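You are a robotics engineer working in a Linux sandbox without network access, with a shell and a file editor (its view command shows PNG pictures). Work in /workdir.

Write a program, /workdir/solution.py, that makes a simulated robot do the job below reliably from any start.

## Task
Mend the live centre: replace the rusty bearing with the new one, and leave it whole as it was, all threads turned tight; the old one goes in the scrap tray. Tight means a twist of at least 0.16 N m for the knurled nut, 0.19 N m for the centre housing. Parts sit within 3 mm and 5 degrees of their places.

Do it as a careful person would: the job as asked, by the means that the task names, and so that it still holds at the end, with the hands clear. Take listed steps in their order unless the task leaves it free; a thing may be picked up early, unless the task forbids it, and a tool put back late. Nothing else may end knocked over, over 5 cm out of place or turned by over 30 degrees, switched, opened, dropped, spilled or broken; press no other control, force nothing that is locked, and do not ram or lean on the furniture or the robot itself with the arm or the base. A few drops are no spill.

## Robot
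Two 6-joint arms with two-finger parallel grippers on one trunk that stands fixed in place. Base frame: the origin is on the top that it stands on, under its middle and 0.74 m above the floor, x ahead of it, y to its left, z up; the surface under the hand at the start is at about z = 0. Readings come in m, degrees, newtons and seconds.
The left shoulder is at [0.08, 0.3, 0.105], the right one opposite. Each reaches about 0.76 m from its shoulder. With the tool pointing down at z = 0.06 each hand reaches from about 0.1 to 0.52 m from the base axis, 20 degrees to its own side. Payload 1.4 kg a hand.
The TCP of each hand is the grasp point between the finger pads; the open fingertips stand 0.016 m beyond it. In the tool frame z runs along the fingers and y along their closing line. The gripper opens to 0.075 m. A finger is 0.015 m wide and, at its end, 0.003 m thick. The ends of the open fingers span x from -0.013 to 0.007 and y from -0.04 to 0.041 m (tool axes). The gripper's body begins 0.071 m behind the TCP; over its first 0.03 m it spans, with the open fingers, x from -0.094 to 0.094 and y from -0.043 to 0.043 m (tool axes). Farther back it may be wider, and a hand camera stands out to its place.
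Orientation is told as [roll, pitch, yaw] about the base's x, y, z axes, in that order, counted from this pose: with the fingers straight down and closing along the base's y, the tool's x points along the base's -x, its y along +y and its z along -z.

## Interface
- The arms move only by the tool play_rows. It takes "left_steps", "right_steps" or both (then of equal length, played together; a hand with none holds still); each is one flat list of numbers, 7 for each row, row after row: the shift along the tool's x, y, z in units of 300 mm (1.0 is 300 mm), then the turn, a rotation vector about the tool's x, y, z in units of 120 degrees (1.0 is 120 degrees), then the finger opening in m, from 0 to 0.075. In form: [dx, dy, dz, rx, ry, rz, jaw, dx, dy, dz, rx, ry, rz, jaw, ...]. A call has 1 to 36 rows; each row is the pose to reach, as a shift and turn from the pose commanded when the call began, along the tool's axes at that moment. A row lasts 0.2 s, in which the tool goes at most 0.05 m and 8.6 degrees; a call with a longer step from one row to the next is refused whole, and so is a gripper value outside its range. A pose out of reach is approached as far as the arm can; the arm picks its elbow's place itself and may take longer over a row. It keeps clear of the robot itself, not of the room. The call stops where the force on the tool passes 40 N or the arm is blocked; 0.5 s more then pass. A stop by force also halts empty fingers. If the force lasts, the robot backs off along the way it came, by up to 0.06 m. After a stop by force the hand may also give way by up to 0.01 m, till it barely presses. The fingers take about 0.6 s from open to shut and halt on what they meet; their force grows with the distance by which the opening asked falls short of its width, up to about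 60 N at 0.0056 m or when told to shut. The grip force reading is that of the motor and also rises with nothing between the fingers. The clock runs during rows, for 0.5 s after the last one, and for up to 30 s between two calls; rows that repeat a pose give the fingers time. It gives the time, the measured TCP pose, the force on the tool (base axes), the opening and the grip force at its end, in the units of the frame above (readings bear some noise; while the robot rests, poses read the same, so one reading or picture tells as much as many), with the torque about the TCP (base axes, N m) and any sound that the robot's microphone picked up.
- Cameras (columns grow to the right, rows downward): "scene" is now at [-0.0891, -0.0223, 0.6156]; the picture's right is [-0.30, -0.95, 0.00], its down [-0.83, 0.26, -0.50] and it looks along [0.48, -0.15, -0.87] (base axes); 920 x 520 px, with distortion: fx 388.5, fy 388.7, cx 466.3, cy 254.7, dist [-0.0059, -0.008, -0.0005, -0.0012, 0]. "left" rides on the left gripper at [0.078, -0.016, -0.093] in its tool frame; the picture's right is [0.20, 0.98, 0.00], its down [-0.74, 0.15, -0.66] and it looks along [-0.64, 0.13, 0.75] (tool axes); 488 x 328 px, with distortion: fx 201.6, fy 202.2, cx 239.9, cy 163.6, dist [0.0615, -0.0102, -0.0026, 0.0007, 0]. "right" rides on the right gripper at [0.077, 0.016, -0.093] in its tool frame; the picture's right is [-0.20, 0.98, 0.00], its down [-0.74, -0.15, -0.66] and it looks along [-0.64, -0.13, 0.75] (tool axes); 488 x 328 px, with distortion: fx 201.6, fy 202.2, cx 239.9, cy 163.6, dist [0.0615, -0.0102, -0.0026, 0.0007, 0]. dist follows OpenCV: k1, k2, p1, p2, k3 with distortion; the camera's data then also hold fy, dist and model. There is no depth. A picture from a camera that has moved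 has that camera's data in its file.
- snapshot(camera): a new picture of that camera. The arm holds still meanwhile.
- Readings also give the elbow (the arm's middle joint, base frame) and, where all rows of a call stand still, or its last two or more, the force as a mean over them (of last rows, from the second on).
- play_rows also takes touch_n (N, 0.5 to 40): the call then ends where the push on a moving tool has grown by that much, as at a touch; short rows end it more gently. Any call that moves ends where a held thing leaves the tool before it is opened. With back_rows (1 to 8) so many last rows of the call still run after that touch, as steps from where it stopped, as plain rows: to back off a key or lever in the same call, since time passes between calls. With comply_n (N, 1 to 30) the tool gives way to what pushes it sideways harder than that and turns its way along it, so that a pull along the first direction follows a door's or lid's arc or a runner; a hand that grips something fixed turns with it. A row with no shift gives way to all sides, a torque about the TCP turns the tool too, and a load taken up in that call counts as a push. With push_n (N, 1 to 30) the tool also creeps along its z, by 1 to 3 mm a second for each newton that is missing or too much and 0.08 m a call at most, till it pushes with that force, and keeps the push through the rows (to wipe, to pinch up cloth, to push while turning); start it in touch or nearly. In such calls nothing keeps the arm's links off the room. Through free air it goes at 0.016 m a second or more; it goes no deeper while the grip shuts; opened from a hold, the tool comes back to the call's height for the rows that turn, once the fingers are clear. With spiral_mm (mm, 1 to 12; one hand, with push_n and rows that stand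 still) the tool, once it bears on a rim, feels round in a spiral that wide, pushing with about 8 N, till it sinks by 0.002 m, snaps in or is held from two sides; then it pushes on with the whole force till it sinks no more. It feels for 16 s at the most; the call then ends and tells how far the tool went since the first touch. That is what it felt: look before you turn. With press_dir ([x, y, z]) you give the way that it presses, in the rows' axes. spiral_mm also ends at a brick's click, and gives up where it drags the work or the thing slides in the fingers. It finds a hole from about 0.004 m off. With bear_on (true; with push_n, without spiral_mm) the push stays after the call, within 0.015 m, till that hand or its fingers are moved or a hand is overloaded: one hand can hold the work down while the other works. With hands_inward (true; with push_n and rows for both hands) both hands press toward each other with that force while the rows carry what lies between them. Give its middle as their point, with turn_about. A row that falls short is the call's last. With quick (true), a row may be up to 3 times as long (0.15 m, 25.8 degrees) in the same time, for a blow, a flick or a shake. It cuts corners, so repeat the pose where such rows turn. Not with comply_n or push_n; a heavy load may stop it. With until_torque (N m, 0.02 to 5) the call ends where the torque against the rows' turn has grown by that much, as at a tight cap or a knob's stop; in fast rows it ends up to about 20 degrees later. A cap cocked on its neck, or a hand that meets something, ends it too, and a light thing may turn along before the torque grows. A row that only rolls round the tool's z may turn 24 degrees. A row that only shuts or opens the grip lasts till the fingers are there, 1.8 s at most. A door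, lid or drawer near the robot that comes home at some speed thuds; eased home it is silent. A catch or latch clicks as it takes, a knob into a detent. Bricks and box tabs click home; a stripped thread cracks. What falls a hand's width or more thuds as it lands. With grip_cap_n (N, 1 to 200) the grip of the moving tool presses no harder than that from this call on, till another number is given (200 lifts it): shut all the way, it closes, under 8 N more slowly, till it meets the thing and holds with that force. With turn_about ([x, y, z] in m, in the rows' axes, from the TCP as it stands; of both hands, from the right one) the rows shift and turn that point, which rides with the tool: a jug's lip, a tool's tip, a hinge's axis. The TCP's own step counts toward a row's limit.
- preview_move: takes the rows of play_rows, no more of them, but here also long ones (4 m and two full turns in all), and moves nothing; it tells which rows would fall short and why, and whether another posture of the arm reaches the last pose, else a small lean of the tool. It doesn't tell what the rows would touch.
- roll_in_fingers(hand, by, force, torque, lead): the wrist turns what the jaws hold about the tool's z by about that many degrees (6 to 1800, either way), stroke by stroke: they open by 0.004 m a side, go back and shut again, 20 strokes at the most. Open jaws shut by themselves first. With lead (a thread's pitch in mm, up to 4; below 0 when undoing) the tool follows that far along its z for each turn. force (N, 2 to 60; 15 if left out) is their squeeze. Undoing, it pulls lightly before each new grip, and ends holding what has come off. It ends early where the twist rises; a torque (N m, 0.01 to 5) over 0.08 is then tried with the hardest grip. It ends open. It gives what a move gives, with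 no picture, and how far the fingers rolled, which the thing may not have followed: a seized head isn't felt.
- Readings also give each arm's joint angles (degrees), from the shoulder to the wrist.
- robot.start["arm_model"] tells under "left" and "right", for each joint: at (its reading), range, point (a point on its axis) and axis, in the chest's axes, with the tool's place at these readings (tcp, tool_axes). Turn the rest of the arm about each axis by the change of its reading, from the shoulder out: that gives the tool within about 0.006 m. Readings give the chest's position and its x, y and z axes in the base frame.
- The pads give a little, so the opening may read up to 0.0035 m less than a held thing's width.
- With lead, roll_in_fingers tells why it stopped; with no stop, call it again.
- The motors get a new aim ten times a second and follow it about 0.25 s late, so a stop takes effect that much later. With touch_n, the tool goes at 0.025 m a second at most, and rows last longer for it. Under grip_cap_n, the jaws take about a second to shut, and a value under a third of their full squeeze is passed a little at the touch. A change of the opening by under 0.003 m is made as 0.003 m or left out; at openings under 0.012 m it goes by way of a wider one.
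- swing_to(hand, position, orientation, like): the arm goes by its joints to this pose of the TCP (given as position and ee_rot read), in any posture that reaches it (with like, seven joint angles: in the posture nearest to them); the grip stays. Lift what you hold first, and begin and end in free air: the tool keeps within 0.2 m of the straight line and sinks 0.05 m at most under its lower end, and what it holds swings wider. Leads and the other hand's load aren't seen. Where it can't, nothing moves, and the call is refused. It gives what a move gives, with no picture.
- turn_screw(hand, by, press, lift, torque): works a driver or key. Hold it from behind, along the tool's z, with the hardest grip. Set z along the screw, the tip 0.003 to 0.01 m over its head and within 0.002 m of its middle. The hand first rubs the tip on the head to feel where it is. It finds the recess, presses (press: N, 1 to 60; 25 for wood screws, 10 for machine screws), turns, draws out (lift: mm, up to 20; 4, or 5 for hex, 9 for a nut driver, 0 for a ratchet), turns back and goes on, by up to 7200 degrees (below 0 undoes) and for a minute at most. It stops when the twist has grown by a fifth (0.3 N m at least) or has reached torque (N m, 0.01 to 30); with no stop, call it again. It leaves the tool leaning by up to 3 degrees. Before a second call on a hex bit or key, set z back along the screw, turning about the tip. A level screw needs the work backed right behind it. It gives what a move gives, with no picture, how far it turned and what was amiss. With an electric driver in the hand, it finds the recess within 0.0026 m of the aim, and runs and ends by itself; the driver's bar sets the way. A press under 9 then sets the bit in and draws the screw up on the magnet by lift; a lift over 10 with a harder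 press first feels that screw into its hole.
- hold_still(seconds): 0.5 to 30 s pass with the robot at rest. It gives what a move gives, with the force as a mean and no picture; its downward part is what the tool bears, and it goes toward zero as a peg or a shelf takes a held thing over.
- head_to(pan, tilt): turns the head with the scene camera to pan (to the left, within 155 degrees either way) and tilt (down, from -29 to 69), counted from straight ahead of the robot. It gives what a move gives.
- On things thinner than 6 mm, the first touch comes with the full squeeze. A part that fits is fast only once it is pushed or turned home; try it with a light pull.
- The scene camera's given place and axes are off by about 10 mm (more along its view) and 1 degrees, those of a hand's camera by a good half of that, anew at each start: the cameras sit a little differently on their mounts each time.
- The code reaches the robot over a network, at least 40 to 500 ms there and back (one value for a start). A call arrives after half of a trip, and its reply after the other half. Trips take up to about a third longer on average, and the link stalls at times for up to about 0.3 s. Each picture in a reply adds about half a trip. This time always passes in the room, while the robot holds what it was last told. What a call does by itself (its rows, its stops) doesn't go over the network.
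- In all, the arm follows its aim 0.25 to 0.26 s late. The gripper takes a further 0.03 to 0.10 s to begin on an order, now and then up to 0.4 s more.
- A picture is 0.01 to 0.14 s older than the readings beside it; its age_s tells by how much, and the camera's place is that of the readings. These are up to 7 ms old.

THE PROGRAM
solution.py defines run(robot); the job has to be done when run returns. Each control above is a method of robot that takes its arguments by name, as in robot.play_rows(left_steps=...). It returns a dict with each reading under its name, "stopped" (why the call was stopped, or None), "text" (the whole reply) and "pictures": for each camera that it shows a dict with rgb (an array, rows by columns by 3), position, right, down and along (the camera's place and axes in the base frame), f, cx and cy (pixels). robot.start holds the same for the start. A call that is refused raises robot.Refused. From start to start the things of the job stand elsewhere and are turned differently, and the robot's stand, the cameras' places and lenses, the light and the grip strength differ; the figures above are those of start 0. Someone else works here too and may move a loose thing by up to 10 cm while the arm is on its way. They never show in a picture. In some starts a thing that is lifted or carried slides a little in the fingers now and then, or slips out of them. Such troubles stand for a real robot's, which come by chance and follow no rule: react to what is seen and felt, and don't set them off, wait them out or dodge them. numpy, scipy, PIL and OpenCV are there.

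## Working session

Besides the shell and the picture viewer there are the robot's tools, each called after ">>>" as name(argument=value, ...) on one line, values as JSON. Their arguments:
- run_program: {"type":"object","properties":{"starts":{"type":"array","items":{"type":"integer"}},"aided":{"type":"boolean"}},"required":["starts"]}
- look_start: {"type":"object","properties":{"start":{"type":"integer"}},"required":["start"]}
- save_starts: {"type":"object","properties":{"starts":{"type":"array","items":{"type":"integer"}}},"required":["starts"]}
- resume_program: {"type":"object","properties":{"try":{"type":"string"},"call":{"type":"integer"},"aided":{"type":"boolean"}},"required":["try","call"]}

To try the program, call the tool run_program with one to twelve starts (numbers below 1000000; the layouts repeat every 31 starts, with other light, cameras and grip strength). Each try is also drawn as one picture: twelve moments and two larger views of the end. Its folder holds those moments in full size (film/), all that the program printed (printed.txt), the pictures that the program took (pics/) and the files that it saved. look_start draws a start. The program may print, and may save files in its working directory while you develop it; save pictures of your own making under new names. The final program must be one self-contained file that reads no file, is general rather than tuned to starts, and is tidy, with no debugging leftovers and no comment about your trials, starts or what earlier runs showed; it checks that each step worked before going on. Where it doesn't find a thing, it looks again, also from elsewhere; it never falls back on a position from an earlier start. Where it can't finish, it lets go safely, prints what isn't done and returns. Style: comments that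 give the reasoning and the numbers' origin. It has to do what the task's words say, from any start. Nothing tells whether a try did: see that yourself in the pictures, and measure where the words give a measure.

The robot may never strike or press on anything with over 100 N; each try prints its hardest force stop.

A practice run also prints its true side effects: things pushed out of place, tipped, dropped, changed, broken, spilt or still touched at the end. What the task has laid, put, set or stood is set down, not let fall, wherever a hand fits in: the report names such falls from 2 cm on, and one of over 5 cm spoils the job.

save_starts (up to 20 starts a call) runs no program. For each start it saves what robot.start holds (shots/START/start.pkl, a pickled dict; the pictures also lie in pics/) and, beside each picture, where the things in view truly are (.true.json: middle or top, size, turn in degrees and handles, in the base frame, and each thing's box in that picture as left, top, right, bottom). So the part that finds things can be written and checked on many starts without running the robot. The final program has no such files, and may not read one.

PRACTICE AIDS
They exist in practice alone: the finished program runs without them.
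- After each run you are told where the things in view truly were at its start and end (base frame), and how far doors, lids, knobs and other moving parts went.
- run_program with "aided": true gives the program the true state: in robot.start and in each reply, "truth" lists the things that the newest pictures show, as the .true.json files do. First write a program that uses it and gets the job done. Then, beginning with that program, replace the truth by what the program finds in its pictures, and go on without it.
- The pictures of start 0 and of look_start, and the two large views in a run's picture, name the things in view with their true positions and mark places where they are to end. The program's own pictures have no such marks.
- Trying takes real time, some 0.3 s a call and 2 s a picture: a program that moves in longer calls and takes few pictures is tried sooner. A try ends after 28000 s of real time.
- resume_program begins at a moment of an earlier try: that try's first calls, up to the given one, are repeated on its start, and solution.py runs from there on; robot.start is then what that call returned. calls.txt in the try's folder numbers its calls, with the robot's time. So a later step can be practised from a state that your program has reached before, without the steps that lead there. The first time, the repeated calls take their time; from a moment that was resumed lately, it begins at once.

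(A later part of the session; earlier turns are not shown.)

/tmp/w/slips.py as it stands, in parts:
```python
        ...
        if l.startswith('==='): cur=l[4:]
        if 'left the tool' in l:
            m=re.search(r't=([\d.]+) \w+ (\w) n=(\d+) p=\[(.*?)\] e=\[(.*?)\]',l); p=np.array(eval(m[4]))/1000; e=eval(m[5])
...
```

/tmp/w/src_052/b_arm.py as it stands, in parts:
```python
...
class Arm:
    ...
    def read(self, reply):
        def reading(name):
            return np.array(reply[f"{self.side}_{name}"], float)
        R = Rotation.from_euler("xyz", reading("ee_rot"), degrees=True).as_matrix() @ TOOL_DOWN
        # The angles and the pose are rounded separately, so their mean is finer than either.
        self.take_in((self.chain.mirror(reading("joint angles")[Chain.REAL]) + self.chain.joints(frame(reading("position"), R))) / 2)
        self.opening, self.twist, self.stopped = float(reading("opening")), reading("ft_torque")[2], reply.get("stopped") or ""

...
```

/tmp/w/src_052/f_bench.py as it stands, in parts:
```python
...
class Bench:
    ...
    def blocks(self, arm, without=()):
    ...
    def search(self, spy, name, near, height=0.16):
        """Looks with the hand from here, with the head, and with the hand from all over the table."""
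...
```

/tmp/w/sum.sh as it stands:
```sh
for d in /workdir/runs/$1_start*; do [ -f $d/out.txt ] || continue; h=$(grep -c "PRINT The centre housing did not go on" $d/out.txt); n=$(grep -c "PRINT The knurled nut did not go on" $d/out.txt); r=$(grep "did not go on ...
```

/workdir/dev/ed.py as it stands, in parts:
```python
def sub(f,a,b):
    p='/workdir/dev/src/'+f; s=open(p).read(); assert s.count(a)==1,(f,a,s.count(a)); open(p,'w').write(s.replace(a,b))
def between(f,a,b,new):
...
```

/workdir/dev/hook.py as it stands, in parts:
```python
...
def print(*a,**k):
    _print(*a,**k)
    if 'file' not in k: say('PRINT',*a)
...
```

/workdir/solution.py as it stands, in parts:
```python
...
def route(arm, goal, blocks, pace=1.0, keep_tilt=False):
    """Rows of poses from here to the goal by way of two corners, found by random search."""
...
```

```bash
cd /workdir; cat dev/src/f_bench.py
```

```text
from e_things import *


# ---------------------------------------------------------------- the bench: where things are

TIPS_POINT = np.array([-0.001, 0, TIP])     # between the fingertips, in the tool frame
TCP = np.zeros(3)
# The hand's three poses at the housing: on it, lifting it, and drawn back along the fingers to look at it.
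LIFT, DRAWN_BACK = np.outer([0, 0.06, 0], UP), np.outer([0, 0, 0.085], UP)
TILTS = (0, -10, 10, -20, 20, -30, 30, -34, 40, 46)     # beyond these the gripper's body meets the table
# The merit that a match needs: as a rule; where any lie is allowed, which makes chance fits likelier;
# and to rule out that a fallen part leans on something.
SURE, SURE_TUMBLED, SURE_FLAT = 0.5, 0.62, 0.8
# N.  This bears ten times a ring's weight; one that slips out of a hard grip shoots away like a pip.
CARRY_GRIP = 11


class Bench:
    """Knows what stands where, looks for things, and takes the arms past them."""

    def __init__(self, robot):
        self.robot = robot
        self.arms = [Arm(robot, side) for side in ("left", "right")]
        self.parts = parts()
        self.housing, self.nut, *self.rings, self.rusty, self.new = self.parts
        self.fixture = self.tray = self.leaflet = None      # [x, y, z, yaw]
        self.arm = self.helper = self.free = self.wall = None
        self.stowed = set()

    # -- obstacles and ways

    def other(self, arm):
        return self.arms[arm is self.arms[0]]

    @property
    def sheet(self):
        return block(self.leaflet, LEAFLET, 0, LEAFLET_TOP, self.leaflet[3], LEAFLET_LEAN)

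    @property
    def clamp(self):
        return block(self.fixture, CLAMP, 0, CLAMP_TOP, self.fixture[3])

    @property
    def feet(self):
        return [block(arm.base, FOOT, 0, FOOT_TOP) for arm in self.arms]

    def blocks(self, arm, without=()):
        other = self.other(arm)
        found = [*MAST, *self.feet,
                 block(other.base - [0.06, 0], (0.06, 0), 0.065 + arm.berth, 0.7),                 # the folded arm
                 block(other.base + [0.1, 0], (0.12, 0), 0.09, 0.7, bottom=0.35), self.clamp, self.sheet, self.wall]
        if "plate" not in without:
            found.append(block(self.fixture, PLATE, 0, PLATE_TOP, self.fixture[3]))
        if self.tray is not None and "tray" not in without:
            found += [block(self.tray[:3] + (TRAY[k % 2] - 0.003) * out, (0, TRAY[1 - k % 2] - 0.003), 0.003, TRAY_TOP, self.tray[3] + 90 * k)
                      for k, out in enumerate(circle(1, 0, 4, self.tray[3]))]      # its four walls
        if "shaft" not in without:
            found += [block(self.fixture, radius=0.022, top=0.052), block(self.fixture, radius=BORE, top=SHAFT_TOP)]
        for part in self.parts:
            at = self.place_of(part)
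            if at is not None and part not in without and not (part.mounted and "shaft" in without):
                found += part.blocks(at)
        return found

    def place_of(self, part):
        if any(arm.held is part for arm in self.arms):
            return None
        return self.on_axis(part.seat + part.turned * PITCH) if part.mounted else part.spot

    def on_axis(self, z):
        return np.r_[self.fixture[:2], z]

    def seeming_axis(self, part, z):
        """Where a held part seems to be when it is on the axis; a ring goes by the last three that were gauged."""
        gauged = [part] if part is self.housing else [*self.rings, self.new]
        # The joints' play leaves a ring about 1 mm nearer to the arm's base than it seems; the housing's
        # weight bends the hand by 1.5 degrees more than the motors read, which makes that 2 mm at its rim.
        lag = (0.002 if part is self.housing else 0.0009) * about(2, self.arm.bearing_to(self.fixture))[:, 0]
        return self.on_axis(z) + lag + np.median([p.shift for p in gauged if p.shift is not None][:3] or [TCP], 0)

    def least_tilt(self):
        """Over the shaft joint 4 may run out; a ring that is to stay level there is held with this tilt."""
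        arm = self.arm
        upright = np.r_[self.on_axis(SHAFT_TOP + 0.027), arm.bearing_to(self.fixture), 0]
        return max(pose_of(arm.placed(arm.joints(upright), arm.error))[4], 0)

    def stance(self, arm, points, in_tool, without=(), **options):
        yaw, tilt, room = stances(arm, np.array(points), in_tool, self.blocks(arm, without), **options)
        say(f"  stance yaw_rel {wrap(yaw-arm.bearing_to(np.array(points[0]))):.0f} tilt {tilt:.0f} room {room*1000:.0f}")  #DEV
        if room < -0.003 - arm.berth:       # the balls stand out so far beyond the true hand
            raise Cramped("the hand has no room there")
        return yaw, tilt

    def go(self, arm, pose, **options):
        """Takes one arm to a pose, once the other is out of its way."""
        self.stow(self.other(arm))
        self.stowed.discard(arm)
        arm.at_shaft = False
        self.travel(arm, pose, **options)

    def travel(self, arm, pose, **options):
        heavy = arm.held is self.housing    # it would swing in the fingers if it were tipped or hurried
        poses = route(arm, pose, self.blocks(arm), 0.6 if heavy else 1.0, heavy)
        if arm.held and not heavy:
            options["grip_cap_n"] = CARRY_GRIP
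        for leg in np.split(poses, [-5] if heavy and len(poses) > 8 else []):   # a halt to feel if it has slid
            done = arm.follow(leg, **options)
            self.check_hold(arm)
            if not done and norm(arm.pose[:3] - leg[-1, :3]) > 0.015:
                raise Trouble("the arm was stopped on its way")

    def check_hold(self, arm):
        if arm.held and not arm.has(arm.held, slid=True):
            raise Trouble(f"the {arm.held.name} slipped out")
        if arm.held is self.housing and abs(arm.opening - arm.pinch) > 0.0009:  # 1 cm along its taper
            raise Trouble("it slid in the fingers")

    def stow(self, *arms):
        """Folds arms up and back, over their own feet and out of the head camera's view."""
        for arm in (a for a in arms if a not in self.stowed):
            # Never turned outward: there it would hide the table, or meet a wall.
            inward = -np.sign(arm.base[1])
            bearing = inward * np.clip(inward * arm.bearing_to(arm.pose), 0, 15)
            self.travel(arm, np.r_[arm.base + 0.22 * about(2, bearing)[:2, 0], 0.41, bearing, 65], jaw=min(arm.jaw, 0.04), rest=1)
            self.stowed.add(arm)

    # -- pictures

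    def snap(self, camera):
        return View(self.robot.snapshot(camera=camera)["pictures"][camera])

    def head_view(self, view):
        """The robot's own feet show how the head camera truly sits."""
        view.learn_table(np.vstack([circle(r, 0, 25, -110, 110) for r in (0.07, 0.085, 0.1)]))     # round the mast
        for arm in self.arms:
            for centre, radius in zip(*body(arm, arm.q)):
                view.hide(apply(inverse(view.frame), centre + 0.7 * radius * lattice(*[[-1, 1]] * 3)))
        told = view.frame
        feet = match(view, Shape(feet_outline), lambda x: inverse(told @ nudge(x)), np.zeros(6),
                     [0.008, 0.008, 0.014, 0.014, 0.014, 0.014], gap=4, tries=2500)
        say("  feet", feet)  #DEV
        if feet.merit > SURE:
            view.frame = told @ nudge(feet.values)
        keep_view(view, "head")  #DEV
        return view

    def head_look(self, pan=0):
        self.robot.head_to(pan=pan, tilt=62)
        return self.head_view(self.snap("scene"))

    def survey(self):
        """A head picture of the whole table."""
        self.stow(*self.arms)
        return self.head_look()

    def look(self, arm):
        view = self.snap(arm.side)
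        # The joints may have crept since the last reply; the picture tells where they stood.
        arm.take_in(arm.chain.joints(view.frame @ inverse(arm.told_camera)))
        view.frame, to_camera = arm.tool @ arm.camera, inverse(arm.camera)
        for side in (-1, 1):
            for hull in FINGER_HULLS:
                view.hide(apply(to_camera, finger_points(arm.opening, side, hull)))
        spots = self.free[self.in_sight(view, self.free, [block(a.base, FOOT, 0, 0.14) for a in self.arms])]
        view.learn_table(spots[norm(spots - view.frame[:3, 3]).argsort()], arm.table)
        arm.table = view.table
        keep_view(view, arm.side)  #DEV
        return view

    def in_sight(self, view, places, others):
        """Which places of the table are not behind the mast, the leaflet, the clamp or these other blocks."""
        rays = np.linspace(places + 0.008 * UP, view.frame[:3, 3], 20)[:-4]
        return distances(rays, [*MAST, self.sheet, self.clamp, *others]).min((0, 2)) > 0

    def hide_held(self, arm, view):
        if arm.held:
            corners = np.vstack([circle(arm.held.radius + 0.001, z, 12) for z in (-0.001, arm.held.height + 0.001)])
            view.hide(apply(inverse(arm.camera) @ arm.grasp, corners))

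    def find_camera(self, arm, view):
        """The fingers' outline shows how the hand camera truly sits on the gripper."""
        edges = fingers_outline(arm.opening)
        fingers = match(view, Shape(lambda eye: edges), lambda x: inverse(arm.told_camera @ nudge(x)), np.zeros(6),
                        [0.004, 0.004, 0.008, 0.008, 0.008, 0.008], gap=4, tries=3000)
        say("  fingers", arm.side, fingers)  #DEV
        if fingers.outline >= arm.camera_share:
            arm.camera, arm.camera_share = arm.told_camera @ nudge(fingers.values), fingers.outline

    def sight_fixture(self, arm):
        """Looks, and corrects the arm's joint offsets by where the fixture shows."""
        view = self.look(arm)
        clear = view.open.copy()
        self.hide_held(arm, view)
        fixture = frame(self.fixture[:3], about(2, self.fixture[3]))
        for widen in (1, 5):
            doubt = arm.doubt + np.diag((widen * arm.DRIFT) ** 2)
            seen = match(view, FIXTURE, lambda e: inverse(arm.placed(arm.q, e) @ arm.camera) @ fixture, arm.steady, doubt,
                         gap=4, tries=500 if arm.calibrated and widen == 1 else 3000)
            if seen.merit > SURE and seen.outline > 0.7:
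                before = arm.pose  #DEV
                arm.learn(seen.values, doubt, seen.doubt)
                say("  fixture", str(seen)[:26], arm.error * ([1] * 6 + [1e3] * 3 + [1, 1]), "shift", (arm.pose - before) * [1e3, 1e3, 1e3, 1, 1])  #DEV
                view.frame, view.open = arm.tool @ arm.camera, clear
                return view
            say("  fixture NOT SEEN", seen)  #DEV
        raise Trouble("the fixture does not show in the hand camera")

    def fit_held(self, arm, view, guess, doubt, tries=1200):
        """The held part's frame in the tool's, and the share of its outline that bears this out."""
        seen = match(view, arm.held.shape(ANY), lambda x: inverse(arm.camera) @ guess @ nudge(x), np.zeros(6), doubt, tries=tries)
        say("  held", arm.held.name, seen, tint_of(view, arm.held.shape(ANY), inverse(arm.camera) @ guess @ nudge(seen.values)))  #DEV
        return guess @ nudge(seen.values), seen.outline     # its colour says little in the hand's shadow

    def sight_taken(self, arm, height_doubt):
        """The camera looks down at 40 degrees, so it cannot tell ahead from up.  While the ring still
        lies on the table its height is known, and a picture tells where it sits across the pads."""
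        grasp, share = self.fit_held(arm, self.look(arm), arm.taken, [0.0025, 0.0005, height_doubt, 0.005, 0.005, 0.001])
        if share > 0.6:
            arm.grasp = arm.taken = grasp
        say("  taken", arm.grasp[:3, 3] * 1000)  #DEV

    def sight_held(self, arm, view):
        """Measures how far the held part has slid down; the housing may also have swung between the pads."""
        heavy = arm.held is self.housing
        grasp, share = self.fit_held(arm, view, arm.taken, [0.003, 0.0005, 0.002, 0.005, 0.07, 0.001] if heavy else
                                     [0.0004, 0.0003, 0.003, 0.005, 0.01, 0.001])
        if heavy and (share < 0.8 or abs(arm.opening - arm.pinch) > 0.0009):
            wider = self.fit_held(arm, view, arm.grasp, [0.012, 0.001, 0.02, 0.01, 0.15, 0.001], 6000)
            if wider[1] > max(share + 0.1, 0.65):
                grasp, share = wider
                arm.taken = grasp
        if share > 0.65:
            arm.grasp = grasp
        arm.pinch = arm.opening
        say("  grasp", arm.grasp[:3, 3] * 1000, "level at", round(level_tilt(arm), 1))  #DEV
        check_held(arm)  #DEV

    def gauge(self, arm):
        """Half a pixel at the plate is millimetres at the shaft's top.  A held ring that is round the
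        shaft is known to be on its axis, so it shows how far the camera is out up there."""
        arm.line(arm.pose)
        self.sight_fixture(arm)
        arm.held.shift = arm.held_at - self.on_axis(arm.held_at[2])
        say("  gauged", arm.held.name, arm.held.shift * 1000)  #DEV
        check_held(arm)  #DEV

    def sight_mounted(self, part, view):
        """How far from its expected place a part on the shaft shows; None if it does not show there."""
        at, shape = self.place_of(part), part.shape(ANY, on_shaft=True)
        seen = match(view, shape, standing(view), [*at, 0], [0.0015, 0.0015, 0.002, 1], tries=1000)
        say("  mounted", part.name, seen, "off", (seen.values[:3] - at) * 1000, tint_of(view, shape, standing(view)(seen.values)))  #DEV
        return seen.values[:3] - at if seen.merit > SURE and norm(seen.values[:2] - at[:2]) < 0.004 else None

    # -- finding things

    def map_table(self):
        for arm in self.arms:
            view = View(self.robot.start["pictures"][arm.side])
            arm.told_camera, arm.table = inverse(arm.chain.forward(arm.q)) @ view.frame, np.median(view.tints, (0, 1))
            self.find_camera(arm, view)
        # The hands start close to the leaflet, so it is found before they move.
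        if not (self.spy_work(self.head_view(View(self.robot.start["pictures"]["scene"])))
                or any(self.spy_work(self.head_look(pan)) for pan in (0, 25, -25, 50, -50))):
            raise Trouble("the live centre or its leaflet is not to be seen")
        # The plate lies square to the wall, which is somewhere behind the leaflet and both hands.
        out = about(2, self.fixture[3])[:, 0]
        out = out * np.sign(out @ (self.leaflet[:3] - self.fixture[:3]))
        corners = apply(frame(self.leaflet[:3], about(2, self.leaflet[3])), stack([-LEAFLET[0], LEAFLET[0]], LEAFLET[1] + LEAFLET_HEEL, 0))
        depth = max((corners @ out).max(), *((body(arm, arm.q)[0] @ out).max() + 0.06 for arm in self.arms))
        self.wall = block(out * (depth + 0.5), (0.5, 2), 0, 2, self.fixture[3])
        self.arm, self.helper = sorted(self.arms, key=lambda arm: norm(arm.base - self.fixture[:2]))
        view = self.survey()
        self.spy_work(view)
        # Parts are put only where 45 mm round about is bare table.
        spots = lattice(np.arange(-0.15, 0.5, 0.015), np.arange(-0.75, 0.75, 0.015), [0])
        around = np.vstack([circle(r, 0, 12) for r in (0.01, 0.028, 0.045)])
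        self.free = spots[view.sample(view.layers[..., 3], view.project(spots[:, None] + around)).min(1) > 0.55]
        self.spy_tray(view)
        self.spy(self.new, view)

    def spy_work(self, view):
        """Finds the fixture and the leaflet, anywhere in front of the robot."""
        places = lattice(np.arange(-0.15, 0.55, 0.008), np.arange(-0.7, 0.7, 0.008), [0], np.arange(0, 180, 15))
        fixture = sweep(view, FIXTURE, places, [0.004, 0.004, 0.001, 5], gap=2.5)
        places = lattice(np.arange(0.15, 0.65, 0.012), np.arange(-0.5, 0.5, 0.025), [0], np.arange(-170, 11, 4))
        leaflet = sweep(view, LEAFLET_FRONT, places, [0.012, 0.02, 0.001, 3], gap=3.5)
        say("  fixture", fixture, "\n  leaflet", leaflet)  #DEV
        if min(fixture.merit, leaflet.merit) > SURE:
            self.fixture, self.leaflet = fixture.values * [1, 1, 0, 1], leaflet.values * [1, 1, 0, 1]
        return min(fixture.merit, leaflet.merit) > SURE

    def spy_tray(self, view):
        places = lattice(np.arange(-0.1, 0.65, 0.012), np.arange(-0.75, 0.75, 0.012), [0], np.arange(0, 180, 15))
        seen = sweep(view, SCRAP_TRAY, places, [0.008, 0.008, 0.004, 7], gap=4)
        say("  tray", seen)  #DEV
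        if seen.colour > 0.55 and seen.outline > 0.4:
            self.tray = seen.values
            return True
        return False

    def may_be(self, part, places):
        """Which of these places are neither another part's nor a false alarm."""
        alarms = [spot for spot in part.not_at if (norm(np.subtract(part.not_at, spot)) < 0.02).sum() > 1]      # once may be chance
        taken = alarms + [other.spot for other in self.parts if other is not part and other.spot is not None]
        return (norm(places[..., None, :2] - np.reshape(taken, (-1, 3))[:, :2]) > 0.016).all(-1)

    def spy(self, part, view):
        """Searches all that a picture shows of the table."""
        places = lattice(np.arange(-0.2, 0.6, 0.0035), np.arange(-0.8, 0.8, 0.0035), [0])
        places = places[view.shows(view.project(places + min(part.waist, part.radius) * UP))]
        places = places[distances(places, [*MAST, *self.feet, self.sheet, self.wall]).min(-1) > 0]
        places = places[self.may_be(part, places)]
        if not len(places):
            return False
        seen = sweep(view, part.shape(), places @ np.eye(3, 4), [0.003, 0.003, 0.001, 1], view.gap)
        say("  spy", part.name, seen, tint_of(view, part.shape(), standing(view)(seen.values)))  #DEV
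        return self.judge(part, view, seen, places, SURE_TUMBLED)

    def judge(self, part, view, upright, places, least):
        """Goes by the match of the upright part, unless another lie at one of these places is better."""
        least = max(least, upright.merit + 0.1 * (part.axis is None))       # with more freedom it fits a little better anyway
        if upright.merit < (SURE if part.sure else SURE_FLAT) and self.spy_tumbled(part, view, places, least):
            return True
        if upright.merit > SURE:
            part.spot, part.axis = upright.values[:3], None
        return upright.merit > SURE

    def spy_tumbled(self, part, view, places, least):
        """Looks for a part in any lie, at those places that are on the table and near enough to make it out."""
        eye = view.frame[:3, 3]
        places = places[(norm(places - eye) < 2 * eye[2] + 0.1) & (KDTree(np.r_[self.free, [self.fixture[:3]]]).query(places)[0] < 0.09)]
        others = [b for other in self.parts if other is not part and self.place_of(other) is not None for b in other.blocks(self.place_of(other))]
        places = places[self.in_sight(view, places, [self.wall, *others, *(block(arm.base, FOOT, 0, 0.01) for arm in self.arms)])]
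        if len(places) < 10:
            return False
        seen = rummage(view, part, places)
        axis = part.lying(seen.values)[:3, 2]
        say("  rummage", part.name, seen, "lean", round(np.degrees(np.arccos(abs(axis[2])))))  #DEV
        if seen.merit > least:
            part.spot, part.sure = np.r_[seen.values[:2], max(seen.values[2], 0)], False
            part.axis = None if abs(axis[2]) > cosd(15) and part.spot[2] < 0.003 else axis     # the fit is good to so much
        return seen.merit > least

    def watch(self):
        """Someone may move the housing, the one loose thing that is tall enough to be in the arm's way."""
        part = self.housing
        if part.spot is not None and part.axis is None:
            view = self.head_look(round(0.4 * atand(part.spot[1], part.spot[0] + 0.09)))   # the feet stay in view
            if view.shows(view.project(part.spot + circle(part.radius, np.mean(part.BAND), 8))).all():
                seen = match(view, part.shape(), standing(view), [*part.spot[:2], 0, 0], [0.007, 0.007, 0.002, 1], gap=2)
                say("  watch", seen)  #DEV
                if seen.merit < SURE:
                    self.spy(part, view)

    def is_bare(self, arm, view, spot):
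        """Whether the table is empty for 35 mm round a spot, as far as it shows past the held part."""
        self.hide_held(arm, view)
        pixels = view.project(spot + np.vstack([circle(r, 0, int(r * 1500)) for r in np.arange(0.005, 0.036, 0.005)]))
        table = view.sample(view.layers[..., 3], pixels)[view.shows(pixels)]
        say("  bare", len(table), [int((table < t).sum()) for t in (0.02, 0.05, 0.1, 0.2, 0.3, 0.5)])  #DEV
        return (table < 0.05).sum() < 6     # even half a ring covers more of the 207 points

    def search(self, spy, name, near, height=0.16):
        """Looks with the hand from here, with the head, and with the hand from all over the table."""
        print(f"Looking for the {name}.")
        for arm in self.arms:
            if arm not in self.stowed and spy(self.look(arm)):
                return
        if spy(self.survey()) or any(spy(self.head_look(np.copysign(35, near[1]) * side)) for side in (1, -1)):
            return
        posts = lattice(np.arange(-0.08, 0.4, 0.14), np.arange(-0.63, 0.7, 0.14), [height])
        posts = posts[norm(posts[:, None, :2] - self.free[:, :2]).min(1) < 0.07]
        posts = np.c_[posts, stances(self.arm, posts[:, None], TCP, self.blocks(self.arm), give=40)]
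        posts = posts[posts[:, 5] > 0.015]
        viewed = posts[:, :2] + (height - 0.03) * about(2, posts[:, 3])[:, :2, 0]     # the camera looks ahead of the fingers
        for post in posts[norm(viewed - near[:2]).argsort()][:10]:
            with suppress(Trouble):
                self.go(self.arm, post[:5], rest=1)
                if spy(self.look(self.arm)):
                    return
        raise Trouble(f"the {name} is not to be found")

    # -- choosing places

    def free_spots(self, arms, apart):
        """Bare spots within reach, and how far each is from where the arms work with ease."""
        spots = self.free
        for arm in arms:
            spots = spots[np.abs(norm(spots[:, :2] - arm.base) - 0.28) < 0.13]
            spots = spots[distances(spots + 0.001 * UP, self.blocks(arm)).min(1) > apart]
        return spots, sum(np.maximum(np.abs(norm(spots[:, :2] - arm.base) - 0.29) - 0.08, 0)
                          + 0.003 * np.maximum(np.abs(arm.bearing_to(spots)) - 80, 0) for arm in arms)

    def ring_spots(self, arms, count=1):
        """The handiest free spots: near the fixture, with room to put a ring and take it again."""
        spots, strain = self.free_spots(arms, 0.045)
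        cost = norm(spots - self.fixture[:3]) + 3 * strain
        spots, cost = spots[cost.argsort()][:200], np.sort(cost)[:200]
        room = AMPLE
        for arm in arms:
            yaw, _, spare = stances(arm, spots[:, None] + np.outer([0.002, 0.04], UP), TIPS_POINT, self.blocks(arm), yaws=np.arange(-60, 61, 30)).T
            room, cost = np.minimum(room, spare), cost + 0.0007 * np.abs(yaw - arm.bearing_to(spots))
        cost += 8 * (AMPLE - room)
        chosen = []
        for k in cost.argsort():
            if len(chosen) < count and room[k] > 0.005 and all(norm(spots[k] - c) > 0.06 for c in chosen):
                chosen.append(spots[k])
        if not chosen:
            raise Trouble("there is no free place on the table")
        return chosen

    def housing_spot(self, arm, tilt):
        """The housing topples at a touch, so it goes where the arm will keep farthest from it."""
        held, arm.held = arm.held, None
        ends = self.ring_spots([arm], 7) + [p[:3] for p in (self.tray, self.new.spot) if p is not None]
        ways = np.linspace(self.on_axis(0.16), np.array(ends) + 0.02 * UP, 6)
        poses = stack(*np.moveaxis(ways, -1, 0), arm.bearing_to(ways), 0).reshape(-1, 5)
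        swing = stack(*self.on_axis(0.13), arm.bearing_to(self.fixture) + np.linspace(-120, 120, 12), 0)
        centres, radii = body(arm, arm.chain.joints(tool_frame(np.r_[poses, swing])))
        arm.held = held
        spots, strain = self.free_spots([arm], 0.07)
        spare = np.array([(distances(centres, self.housing.blocks(spot)).min(-1) - radii).min(-1) for spot in spots]).clip(max=0.07)
        room = stances(arm, spots[:, None] + LIFT, arm.grasp[:3, 3] + DRAWN_BACK, self.blocks(arm), (tilt,), np.arange(-40, 41, 20))[:, 2]
        score = 3 * room.clip(max=0.02) + spare.min(1) + 2 * spare.mean(1) - 0.04 * norm(spots - self.fixture[:3]) - 0.3 * strain
        if not len(spots) or room[score.argmax()] < 0:
            raise Trouble("there is no free place for the housing")
        say("  housing spot", spots[score.argmax()], room[score.argmax()], spare[score.argmax()].min())  #DEV
        return spots[score.argmax()]


def level_tilt(arm):
    """The tilt of the tool at which the held part is level."""
    return float(atand(-arm.grasp[0, 2], -arm.grasp[2, 2]))
```

```bash
cd /workdir; sed -i "s/        if 'left the tool' in l:/        if 'left the tool' in l and 'p=[' in l and 'play_' in l:/" /tmp/w/slips.py; python3 /tmp/w/slips.py 47
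```

```text
047_start72    centre housing: park       row  5/7  g   56 z 0.245 pitch  -34 dist 0.022 fwd -0.008 side +0.021 z 0.129 tilt 0
049_start116   distance ring: park        row  2/3  g    0 z 0.107 pitch    0 dist 0.003 fwd -0.001 side -0.003 z 0.103 tilt 1
049_start117   brass spacer: park         row  2/3  g    0 z 0.081 pitch   -3 dist 0.016 fwd -0.006 side -0.015 z 0.077 tilt 0
049_start118   brass spacer: park         row  6/6  g   31 z 0.155 pitch   -1 dist 0.005 fwd +0.000 side -0.005 z 0.070 tilt 0
049_start118   brass spacer: park         row  9/9  g   31 z 0.079 pitch  -24 dist 0.007 fwd -0.004 side +0.006 z 0.007 tilt 180
049_start123   centre housing: mount      row  6/6  g   58 z 0.185 pitch  -39 dist 0.015 fwd -0.009 side -0.012 z 0.078 tilt 0
049_start125   thrust race: mount         row  3/3  g   30 z 0.048 pitch   -3 dist 0.018 fwd -0.009 side +0.015 z 0.006 tilt 0
050_start130   knurled nut: park          row  6/10 g   31 z 0.171 pitch    1 dist 0.027 fwd +0.005 side +0.026 z 0.006 tilt 0
050_start131   distance ring: park        row  4/4  g   33 z 0.158 pitch   -4 dist 0.012 fwd -0.005 side -0.011 z 0.093 tilt 0
050_start132   thrust race: park          row  5/7  g   34 z 0.139 pitch   -3 dist 0.140 fwd +0.026 side -0.137 z 0.006 tilt 0
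050_start132   rusty bearing: scrap       row  4/8  g   31 z 0.162 pitch  -12 dist 0.555 fwd +0.541 side -0.127 z 0.011 tilt 93
050_start133   distance ring: park        row 10/10 g   32 z 0.074 pitch   -1 dist 0.006 fwd -0.006 side +0.000 z 0.004 tilt 0
050_start135   knurled nut: mount         row  4/7  g   32 z 0.176 pitch   -2 dist 0.092 fwd +0.060 side +0.070 z 0.006 tilt 180
050_start135   knurled nut: mount         row  7/7  g   31 z 0.076 pitch    2 dist 0.015 fwd -0.011 side -0.010 z 0.006 tilt 180
050_start137   knurled nut: park          row  6/10 g   30 z 0.181 pitch   -4 dist 0.799 fwd -0.742 side -0.298 z -0.067 tilt 136
050_start138   distance ring: park        row  7/8  g   32 z 0.083 pitch   -2 dist 0.048 fwd -0.021 side -0.042 z 0.004 tilt 0
050_start138   centre housing: mount      row  5/6  g   52 z 0.185 pitch  -42 dist 0.015 fwd -0.015 side +0.000 z 0.120 tilt 1
050_start139   knurled nut: park          row  5/5  g   35 z 0.032 pitch   -0 dist 0.004 fwd +0.001 side -0.004 z 0.006 tilt 0
050_start139   rusty bearing: scrap       row  5/5  g   32 z 0.082 pitch    0 dist 0.006 fwd +0.004 side -0.004 z 0.065 tilt 0
051_start19    knurled nut: turn_over     row  6/16 g   32 z 0.230 pitch  -10 dist 0.257 fwd +0.147 side +0.211 z 0.015 tilt 83
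052_start19    knurled nut: mount         row  3/3  g   31 z 0.060 pitch   -9 dist 0.035 fwd -0.034 side -0.007 z 0.006 tilt 0
052_start22    knurled nut: turn_over     row  7/10 g   33 z 0.145 pitch   -0 dist 0.047 fwd +0.041 side +0.022 z 0.006 tilt 0
052_start22    knurled nut: turn_over     row  3/3  g   34 z 0.049 pitch    1 dist 0.008 fwd +0.003 side -0.007 z 0.006 tilt 0
053_start130   green seal: park           row  7/7  g   31 z 0.074 pitch   -1 dist 0.063 fwd -0.062 side -0.005 z 0.004 tilt 0
053_start138   centre housing: mount      row  5/6  g   52 z 0.189 pitch  -43 dist 0.021 fwd -0.020 side +0.007 z 0.078 tilt 0
053_start140   centre housing: park       row  5/7  g   60 z 0.268 pitch  -45 dist 0.026 fwd -0.026 side +0.001 z 0.129 tilt 0
053_start140   brass spacer: park         row  6/6  g   34 z 0.156 pitch   -1 dist 0.008 fwd -0.003 side -0.007 z 0.070 tilt 0
053_start141   distance ring: park        row  2/3  g    0 z 0.108 pitch   -3 dist 0.014 fwd -0.010 side -0.010 z 0.102 tilt 1
053_start141   new bearing: mount         row  6/6  g   12 z 0.170 pitch   -8 dist 0.157 fwd +0.112 side -0.110 z 0.006 tilt 0
053_start81    new bearing: mount         row  8/19 g   12 z 0.248 pitch  -29 dist 0.208 fwd +0.175 side +0.113 z 0.006 tilt 0
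```

```bash
cd /workdir; for r in 053_start141 050_start132 050_start137 050_start135 051_start19 052_start22 053_start130; do echo == $r; grep -n -B4 -A2 "left the tool" runs/$r/out.txt | grep -v "^--" | grep "p=\[\|T " | cut -c1-170; done
```

```text
== 053_start141
274-    #129 t=250.9 play_ r n=7 p=[139.2, -147.4, 161.1] e=[0.6, -3.8, 49.5] F=[1.4, 0.5, 1.8] Tz=0.04 o=0.0496 g=0.0 
275-    #130 t=252.5 play_ r n=5 p=[137.5, -144.6, 108.1] e=[0.6, -3.4, 48.9] F=[-0.7, 0.1, 0.4] Tz=0.03 o=0.0496 g=0.0 
278:    #132 t=254.5 play_ r n=3 p=[138.6, -145.6, 108.1] e=[0.8, -3.1, 49.5] F=[-0.5, 0.1, 2.0] Tz=0.0 o=0.0224 g=35.1 ['stopped in row 2 (right hand): the held thing le
279-    #133 t=255.3 swing r n=0 p=[138.5, -145.7, 108.2] e=[0.7, -3.0, 49.5] F=[0.1, 0.5, 0.5] Tz=-0.01 o=0.0224 g=30.9 
280-    #134 t=257.1 play_ r n=6 p=[137.7, -146.6, 117.4] e=[0.0, -3.5, 48.8] F=[1.4, 0.3, -2.3] Tz=0.01 o=0.0224 g=30.8 
417-    #200 t=352.9 play_ r n=3 p=[222.6, -155.1, 46.7] e=[-0.4, -3.0, 42.0] F=[0.3, -0.7, -2.3] Tz=0.02 o=0.0343 g=12.4 
418-        T new bearing [0.224, -0.165, 0.033] tilt 0 z [0.028, 0.039]
421:    #201 t=354.8 play_ r n=6 p=[137.9, -145.3, 169.8] e=[0.2, -8.0, 54.1] F=[1.1, 1.2, 1.0] Tz=0.02 o=0.0197 g=0.2 ['stopped in row 6 (right hand): the held thing lef
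422-        T new bearing [0.293, -0.119, 0.006] tilt 0 z [0.0, 0.011]
423-        T brass sleeve [0.252, -0.108, 0.007] tilt 0 z [0.0, 0.014]
== 050_start132
297-    #139 t=256.6 play_ l n=5 p=[191.8, 87.2, 157.2] e=[-0.1, -0.6, -59.6] F=[-1.5, 3.4, -2.7] Tz=0.02 o=0.0309 g=33.5 
298-        T thrust race [0.191, 0.088, 0.144] tilt 0 z [0.138, 0.15]
301:    #140 t=259.3 play_ l n=7 p=[252.6, -15.1, 139.1] e=[-1.4, -3.3, -34.5] F=[0.4, 0.4, 0.0] Tz=0.01 o=0.0 g=43.2 ['heard: thud', 'stopped in row 5 (left hand): the h
302-        T thrust race [0.196, -0.143, 0.006] tilt 0 z [0.0, 0.012]
303-        T scrap tray [0.199, -0.257, 0.013] tilt 0 z [0.0, 0.025]
391-    #183 t=316.6 play_ l n=7 p=[192.4, 86.3, 156.6] e=[-0.3, -0.2, -59.8] F=[-2.0, 3.2, -2.4] Tz=0.02 o=0.034 g=31.0 
392-        T rusty bearing [0.192, 0.087, 0.144] tilt 0 z [0.138, 0.149]
395:    #184 t=318.9 play_ l n=8 p=[172.5, -2.3, 161.9] e=[-0.2, -11.8, -65.0] F=[0.7, -0.1, 1.2] Tz=-0.07 o=0.0 g=10.4 ['heard: thud', 'stopped in row 4 (left hand): the
396-        T rusty bearing [0.286, -0.546, 0.011] tilt 93 z [-0.012, 0.033]
397-PRINT Rusty bearing: the rusty bearing slipped out; trying again.
== 050_start137
180-    #88 t=189.0 play_ r n=1 p=[181.7, -177.3, 164.4] e=[-5.8, 2.2, 162.4] F=[-1.6, 0.0, -3.3] Tz=-0.03 o=0.0289 g=30.2 
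181-        T knurled nut [0.191, -0.208, 0.146] tilt 2 z [0.139, 0.153]
184:    #89 t=192.4 play_ r n=10 p=[155.0, -98.0, 180.6] e=[-3.4, -3.8, 86.4] F=[-0.2, -0.2, 0.8] Tz=-0.05 o=0.0 g=0.0 ['stopped in row 6 (right hand): the held thing lef
185-        T knurled nut [0.406, -0.857, -0.067] tilt 136 z [-0.084, -0.05]
186-PRINT Knurled nut: the knurled nut slipped out; trying again.
== 050_start135
763-    #341 t=511.1 play_ r n=3 p=[251.9, -150.2, 45.4] e=[0.7, 2.2, 50.5] F=[0.5, -0.7, -1.7] Tz=0.01 o=0.0289 g=31.6 
764-        T knurled nut [0.252, -0.146, 0.034] tilt 0 z [0.028, 0.041]
767:    #342 t=513.0 play_ r n=7 p=[231.4, -149.7, 176.0] e=[0.2, -2.0, 51.1] F=[1.7, 1.4, 1.0] Tz=0.0 o=0.0 g=29.2 ['stopped in row 4 (right hand): the held thing left t
768-        T knurled nut [0.214, -0.059, 0.006] tilt 180 z [0.0, 0.012]
769-PRINT Knurled nut: the knurled nut slipped out; trying again.
3895-PRINT The knurled nut did not go on; trying again.
3896-    #1369 t=1856.5 play_ r n=6 p=[141.2, -166.8, 156.5] e=[0.3, 2.1, 62.4] F=[0.9, 0.0, -1.9] Tz=-0.01 o=0.0282 g=30.8 
3897-        T knurled nut [0.139, -0.159, 0.145] tilt 179 z [0.139, 0.151]
3899:    #1370 t=1859.2 play_ r n=7 p=[256.0, -158.7, 75.9] e=[0.2, 2.4, 55.0] F=[-0.5, 0.0, 1.4] Tz=0.05 o=0.0 g=21.1 ['heard: thud', 'stopped in row 7 (right hand): the
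3900-        T knurled nut [0.258, -0.174, 0.006] tilt 180 z [0.0, 0.012]
3901-PRINT Knurled nut: the knurled nut slipped out; trying again.
== 051_start19
183-    #90 t=200.3 play_ r n=1 p=[214.3, -155.6, 154.0] e=[-0.7, -1.2, 167.6] F=[-2.5, -0.7, -3.1] Tz=-0.03 o=0.0285 g=31.8 
184-        T knurled nut [0.213, -0.153, 0.145] tilt 1 z [0.138, 0.151]
186:    #91 t=203.3 play_ r n=16 p=[242.1, -271.5, 229.9] e=[-17.6, -9.5, 88.7] F=[0.9, 1.2, 1.7] Tz=0.04 o=0.0091 g=0.1 ['stopped in row 6 (right hand): the held thing l
187-        T new bearing [0.008, -0.108, 0.006] tilt 0 z [0.0, 0.011]
188-        T knurled nut [0.034, -0.12, 0.015] tilt 83 z [-0.004, 0.035]
== 052_start22
196-    #96 t=230.7 play_ l n=1 p=[189.4, 190.8, 155.2] e=[-3.6, 3.5, 88.6] F=[0.9, 0.7, -2.2] Tz=-0.01 o=0.0282 g=32.9 
197-        T knurled nut [0.189, 0.19, 0.143] tilt 4 z [0.135, 0.15]
199:    #97 t=233.8 play_ l n=10 p=[197.3, 384.5, 145.2] e=[-1.8, -0.3, 88.8] F=[0.5, -0.5, 0.5] Tz=0.03 o=0.0082 g=0.0 ['heard: thud', 'stopped in row 7 (left hand): the
200-        T knurled nut [0.176, 0.426, 0.006] tilt 0 z [0.0, 0.012]
201-PRINT Knurled nut: the knurled nut slipped out; trying again.
219-    #107 t=248.2 play_ l n=3 p=[180.5, 427.9, 18.0] e=[-1.2, 1.2, 72.5] F=[-0.5, 0.6, 5.5] Tz=-0.05 o=0.0286 g=34.1 
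223:    #109 t=250.8 play_ l n=3 p=[179.4, 422.8, 49.4] e=[-1.2, 1.3, 72.3] F=[-0.2, 1.2, -1.9] Tz=-0.07 o=0.019 g=0.1 ['stopped in row 3 (left hand): the held thing left
224-        T knurled nut [0.187, 0.423, 0.006] tilt 0 z [0.0, 0.012]
225-PRINT Knurled nut: the knurled nut slipped out; trying again.
== 053_start130
206-    #98 t=214.1 play_ r n=3 p=[209.6, -153.1, 155.9] e=[1.9, -1.5, 41.7] F=[-1.4, -1.9, -1.8] Tz=-0.01 o=0.0271 g=30.9 
207-        T green seal [0.213, -0.155, 0.143] tilt 1 z [0.139, 0.147]
210:    #99 t=217.3 play_ r n=7 p=[266.5, -267.9, 74.4] e=[1.2, -1.0, 6.7] F=[0.2, 0.0, 1.0] Tz=0.02 o=0.0129 g=0.1 ['heard: thud', 'stopped in row 7 (right hand): the he
211-        T green seal [0.205, -0.28, 0.004] tilt 0 z [0.0, 0.008]
212-PRINT Green seal: the green seal slipped out; trying again.
```

```bash
cd /workdir; bash /tmp/w/sum.sh 049; bash /tmp/w/sum.sh 050; bash /tmp/w/sum.sh 053
python3 - <<'E'
import sys; sys.path.insert(0,'/workdir/dev')
from ed import *
sub('f_bench.py','''        heavy = arm.held is self.housing    # it would swing in the fingers if it were tipped or hurried
        poses = route(arm, pose, self.blocks(arm), 0.6 if heavy else 1.0, heavy)
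''','''        # Parts are carried gently: the housing would swing in the fingers, and a ring that falls at speed rolls far.
        heavy = arm.held is self.housing
        poses = route(arm, pose, self.blocks(arm), 0.6 if arm.held else 1.0, keep_tilt=heavy)
''')
E
python3 dev/build.py final; head -60 solution.py; grep -n "say(\|#DEV\|check_held\|keep_view\|truth" solution.py
```

```text
049_start116 H0 N0 R0 o0 1 | 049_start117 H0 N0 R0 o0 1 | 049_start118 H0 N0 R0 o2 1 | 049_start119 H0 N0 R0 o0 1 | 049_start120 H0 N0 R0 o0 1 | 049_start121 H8 N1 R0 o0 1 | 049_start122 H0 N1 R0 o0 1 | 049_start123 H3 N0 R0 o2 1 | 049_start124 H0 N0 R0 o0 1 | 049_start125 H1 N1 R0 o1 1 | 049_start126 H0 N0 R0 o0 1 | 049_start127 H0 N0 R1 o0 1 | 
050_start128 H0 N0 R0 o1 1 | 050_start129 H0 N0 R0 o0 1 | 050_start130 H0 N0 R0 o1 1 | 050_start131 H0 N0 R0 o1 1 | 050_start132 H0 N0 R0 o14 0 | 050_start133 H0 N0 R0 o1 1 | 050_start134 H0 N0 R0 o0 1 | 050_start135 H0 N130 R0 o2 0 | 050_start136 H0 N0 R0 o0 1 | 050_start137 H0 N0 R0 o3 0 | 050_start138 H0 N0 R1 o2 1 | 050_start139 H0 N0 R0 o2 1 | 
053_start106 H0 N3 R1 o0 1 | 053_start130 H1 N0 R0 o1 1 | 053_start132 H0 N0 R0 o1 1 | 053_start133 H0 N0 R0 o0 1 | 053_start135 H0 N0 R0 o0 1 | 053_start137 H0 N0 R3 o1 1 | 053_start138 H0 N0 R0 o1 1 | 053_start139 H0 N0 R1 o0 1 | 053_start140 H0 N0 R0 o2 1 | 053_start141 H0 N0 R0 o1 1 | 053_start72 H0 N0 R0 o0 1 | 053_start81 H0 N0 R0 o19 0 | 
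2102 lines
"""Mend the live centre: strip it down to the rusty bearing, swap that, and build it up again.

The head camera lays out the table.  One arm does the job, steered by its hand camera: each look
at the fixture corrects the arm's joint offsets, and each loose part is looked at before it is
taken.  Lengths are in m, angles in degrees, unless a comment says otherwise.  A "pose" is
[x, y, z, yaw, tilt] of the TCP; a positive tilt leans the fingers away from the hand camera.
"""
from contextlib import suppress
from dataclasses import dataclass

import cv2
import numpy as np
from scipy.spatial import KDTree
from scipy.spatial.transform import Rotation

UP = np.array([0.0, 0.0, 1.0])
TOOL_DOWN = np.diag([-1.0, 1.0, -1.0])      # the tool's axes where ee_rot reads zero
RANDOM = np.random.default_rng(0)


class Trouble(Exception):
    """A step did not work out."""


class Missed(Trouble):
    """The fingers shut on less than the part."""


class Cramped(Trouble):
    """The hand has no room at a place."""


# ---------------------------------------------------------------- geometry

def sind(a):
    return np.sin(np.radians(a))


def cosd(a):
    return np.cos(np.radians(a))


def atand(y, x):
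    return np.degrees(np.arctan2(y, x))


def wrap(a):
    return (a + 180) % 360 - 180


def norm(v):
    return np.linalg.norm(v, axis=-1)


def stack(*columns):
    return np.stack(np.broadcast_arrays(*columns), -1).astype(float)


def lattice(*axes):
    """All combinations of the given values, one to a row."""
```

```bash
cd /workdir; bash /tmp/w/sum.sh 045; cat > /tmp/w/he.py <<'E'
import glob,re,sys,numpy as np
for run in sys.argv[1:]:
    rows=[]
    for d in sorted(glob.glob(f'/workdir/runs/{run}_start*')):
        L=open(d+'/out.txt').read().split('\n'); cur=''; done=set()
        for i,l in enumerate(L):
            if l.startswith('==='): cur=l[4:]
            if 'held est-true' in l and 'plumb miss' in L[i-1] and 'housing' not in cur and cur not in done:
                done.add(cur)
                v=[float(x) for x in re.search(r'\[(.*?)\]',l)[1].split()]; te=float(re.search(r'tilt est (\S+)',l)[1]); tt=float(l.split()[-1]); tt=min(tt,180-tt)
                rows.append([np.hypot(*v[:2]),v[2],te,tt])
    r=np.array(rows); print(run,len(r),'xy mean %.2f p90 %.2f max %.2f | z mean %.2f sd %.2f | tilt true mean %.2f p90 %.1f max %.0f'%(r[:,0].mean(),np.percentile(r[:,0],90),r[:,0].max(),r[:,1].mean(),r[:,1].std(),r[:,3].mean(),np.percentile(r[:,3],90),r[:,3].max()))
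E
python3 /tmp/w/he.py 044 045 049 050 053; grep -n "===\|held est\|dipped\|did not\|grasp\|taken" runs/053_start137/out.txt | sed -n '/brass spacer: mount/,/thrust race: mount/p' | cut -c1-150
```

```text
045_start105 H0 N0 R0 o0 1 | 045_start106 H0 N6 R4 o1 1 | 045_start107 H0 N0 R0 o0 1 | 045_start108 H0 N0 R0 o0 1 | 045_start109 H0 N0 R0 o0 1 | 045_start110 H0 N1 R0 o0 1 | 045_start111 H0 N0 R0 o0 1 | 045_start112 H0 N0 R1 o0 1 | 045_start113 H0 N1 R0 o0 1 | 045_start114 H0 N0 R0 o0 1 | 045_start115 H0 N1 R0 o0 1 | 045_start72 H0 N0 R0 o1 1 | 
044 84 xy mean 2.17 p90 3.25 max 4.27 | z mean -0.09 sd 0.56 | tilt true mean 2.83 p90 4.0 max 5
045 84 xy mean 1.27 p90 2.22 max 3.12 | z mean -0.00 sd 0.54 | tilt true mean 2.69 p90 3.7 max 5
049 84 xy mean 1.47 p90 2.55 max 3.32 | z mean -0.04 sd 0.67 | tilt true mean 2.56 p90 4.0 max 4
050 70 xy mean 1.99 p90 3.11 max 4.04 | z mean -0.15 sd 0.75 | tilt true mean 2.79 p90 4.0 max 5
053 77 xy mean 1.77 p90 2.87 max 3.37 | z mean -0.09 sd 0.69 | tilt true mean 2.86 p90 4.0 max 7
460:=== brass spacer: mount
471:  taken [-1.69 -0.18 18.08]
474:=== brass spacer: mount
483:  grasp [-1.59 -0.12 18.17] level at -0.8
484:  held est-true mm [1.27 0.49 0.1 ] tilt est 4.2 true 3
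491:  held est-true mm [-0.32  0.66  0.55] tilt est 4.1 true 4
494:  dipped to [-2.49 -4.5  -1.4 ]
495:PRINT The brass spacer did not go on; trying again.
504:  grasp [-1.57 -0.07 18.15] level at -0.8
505:  held est-true mm [ 2.14  0.05 -0.25] tilt est 4.0 true 4
519:  held est-true mm [0.96 0.02 0.8 ] tilt est 3.8 true 4
522:  dipped to [ -2.01  -1.09 -14.22]
537:  held est-true mm [ 0.84 -0.04  0.03] tilt est 0.7 true 1
540:=== brass spacer: mount
544:=== thrust race: mount
```

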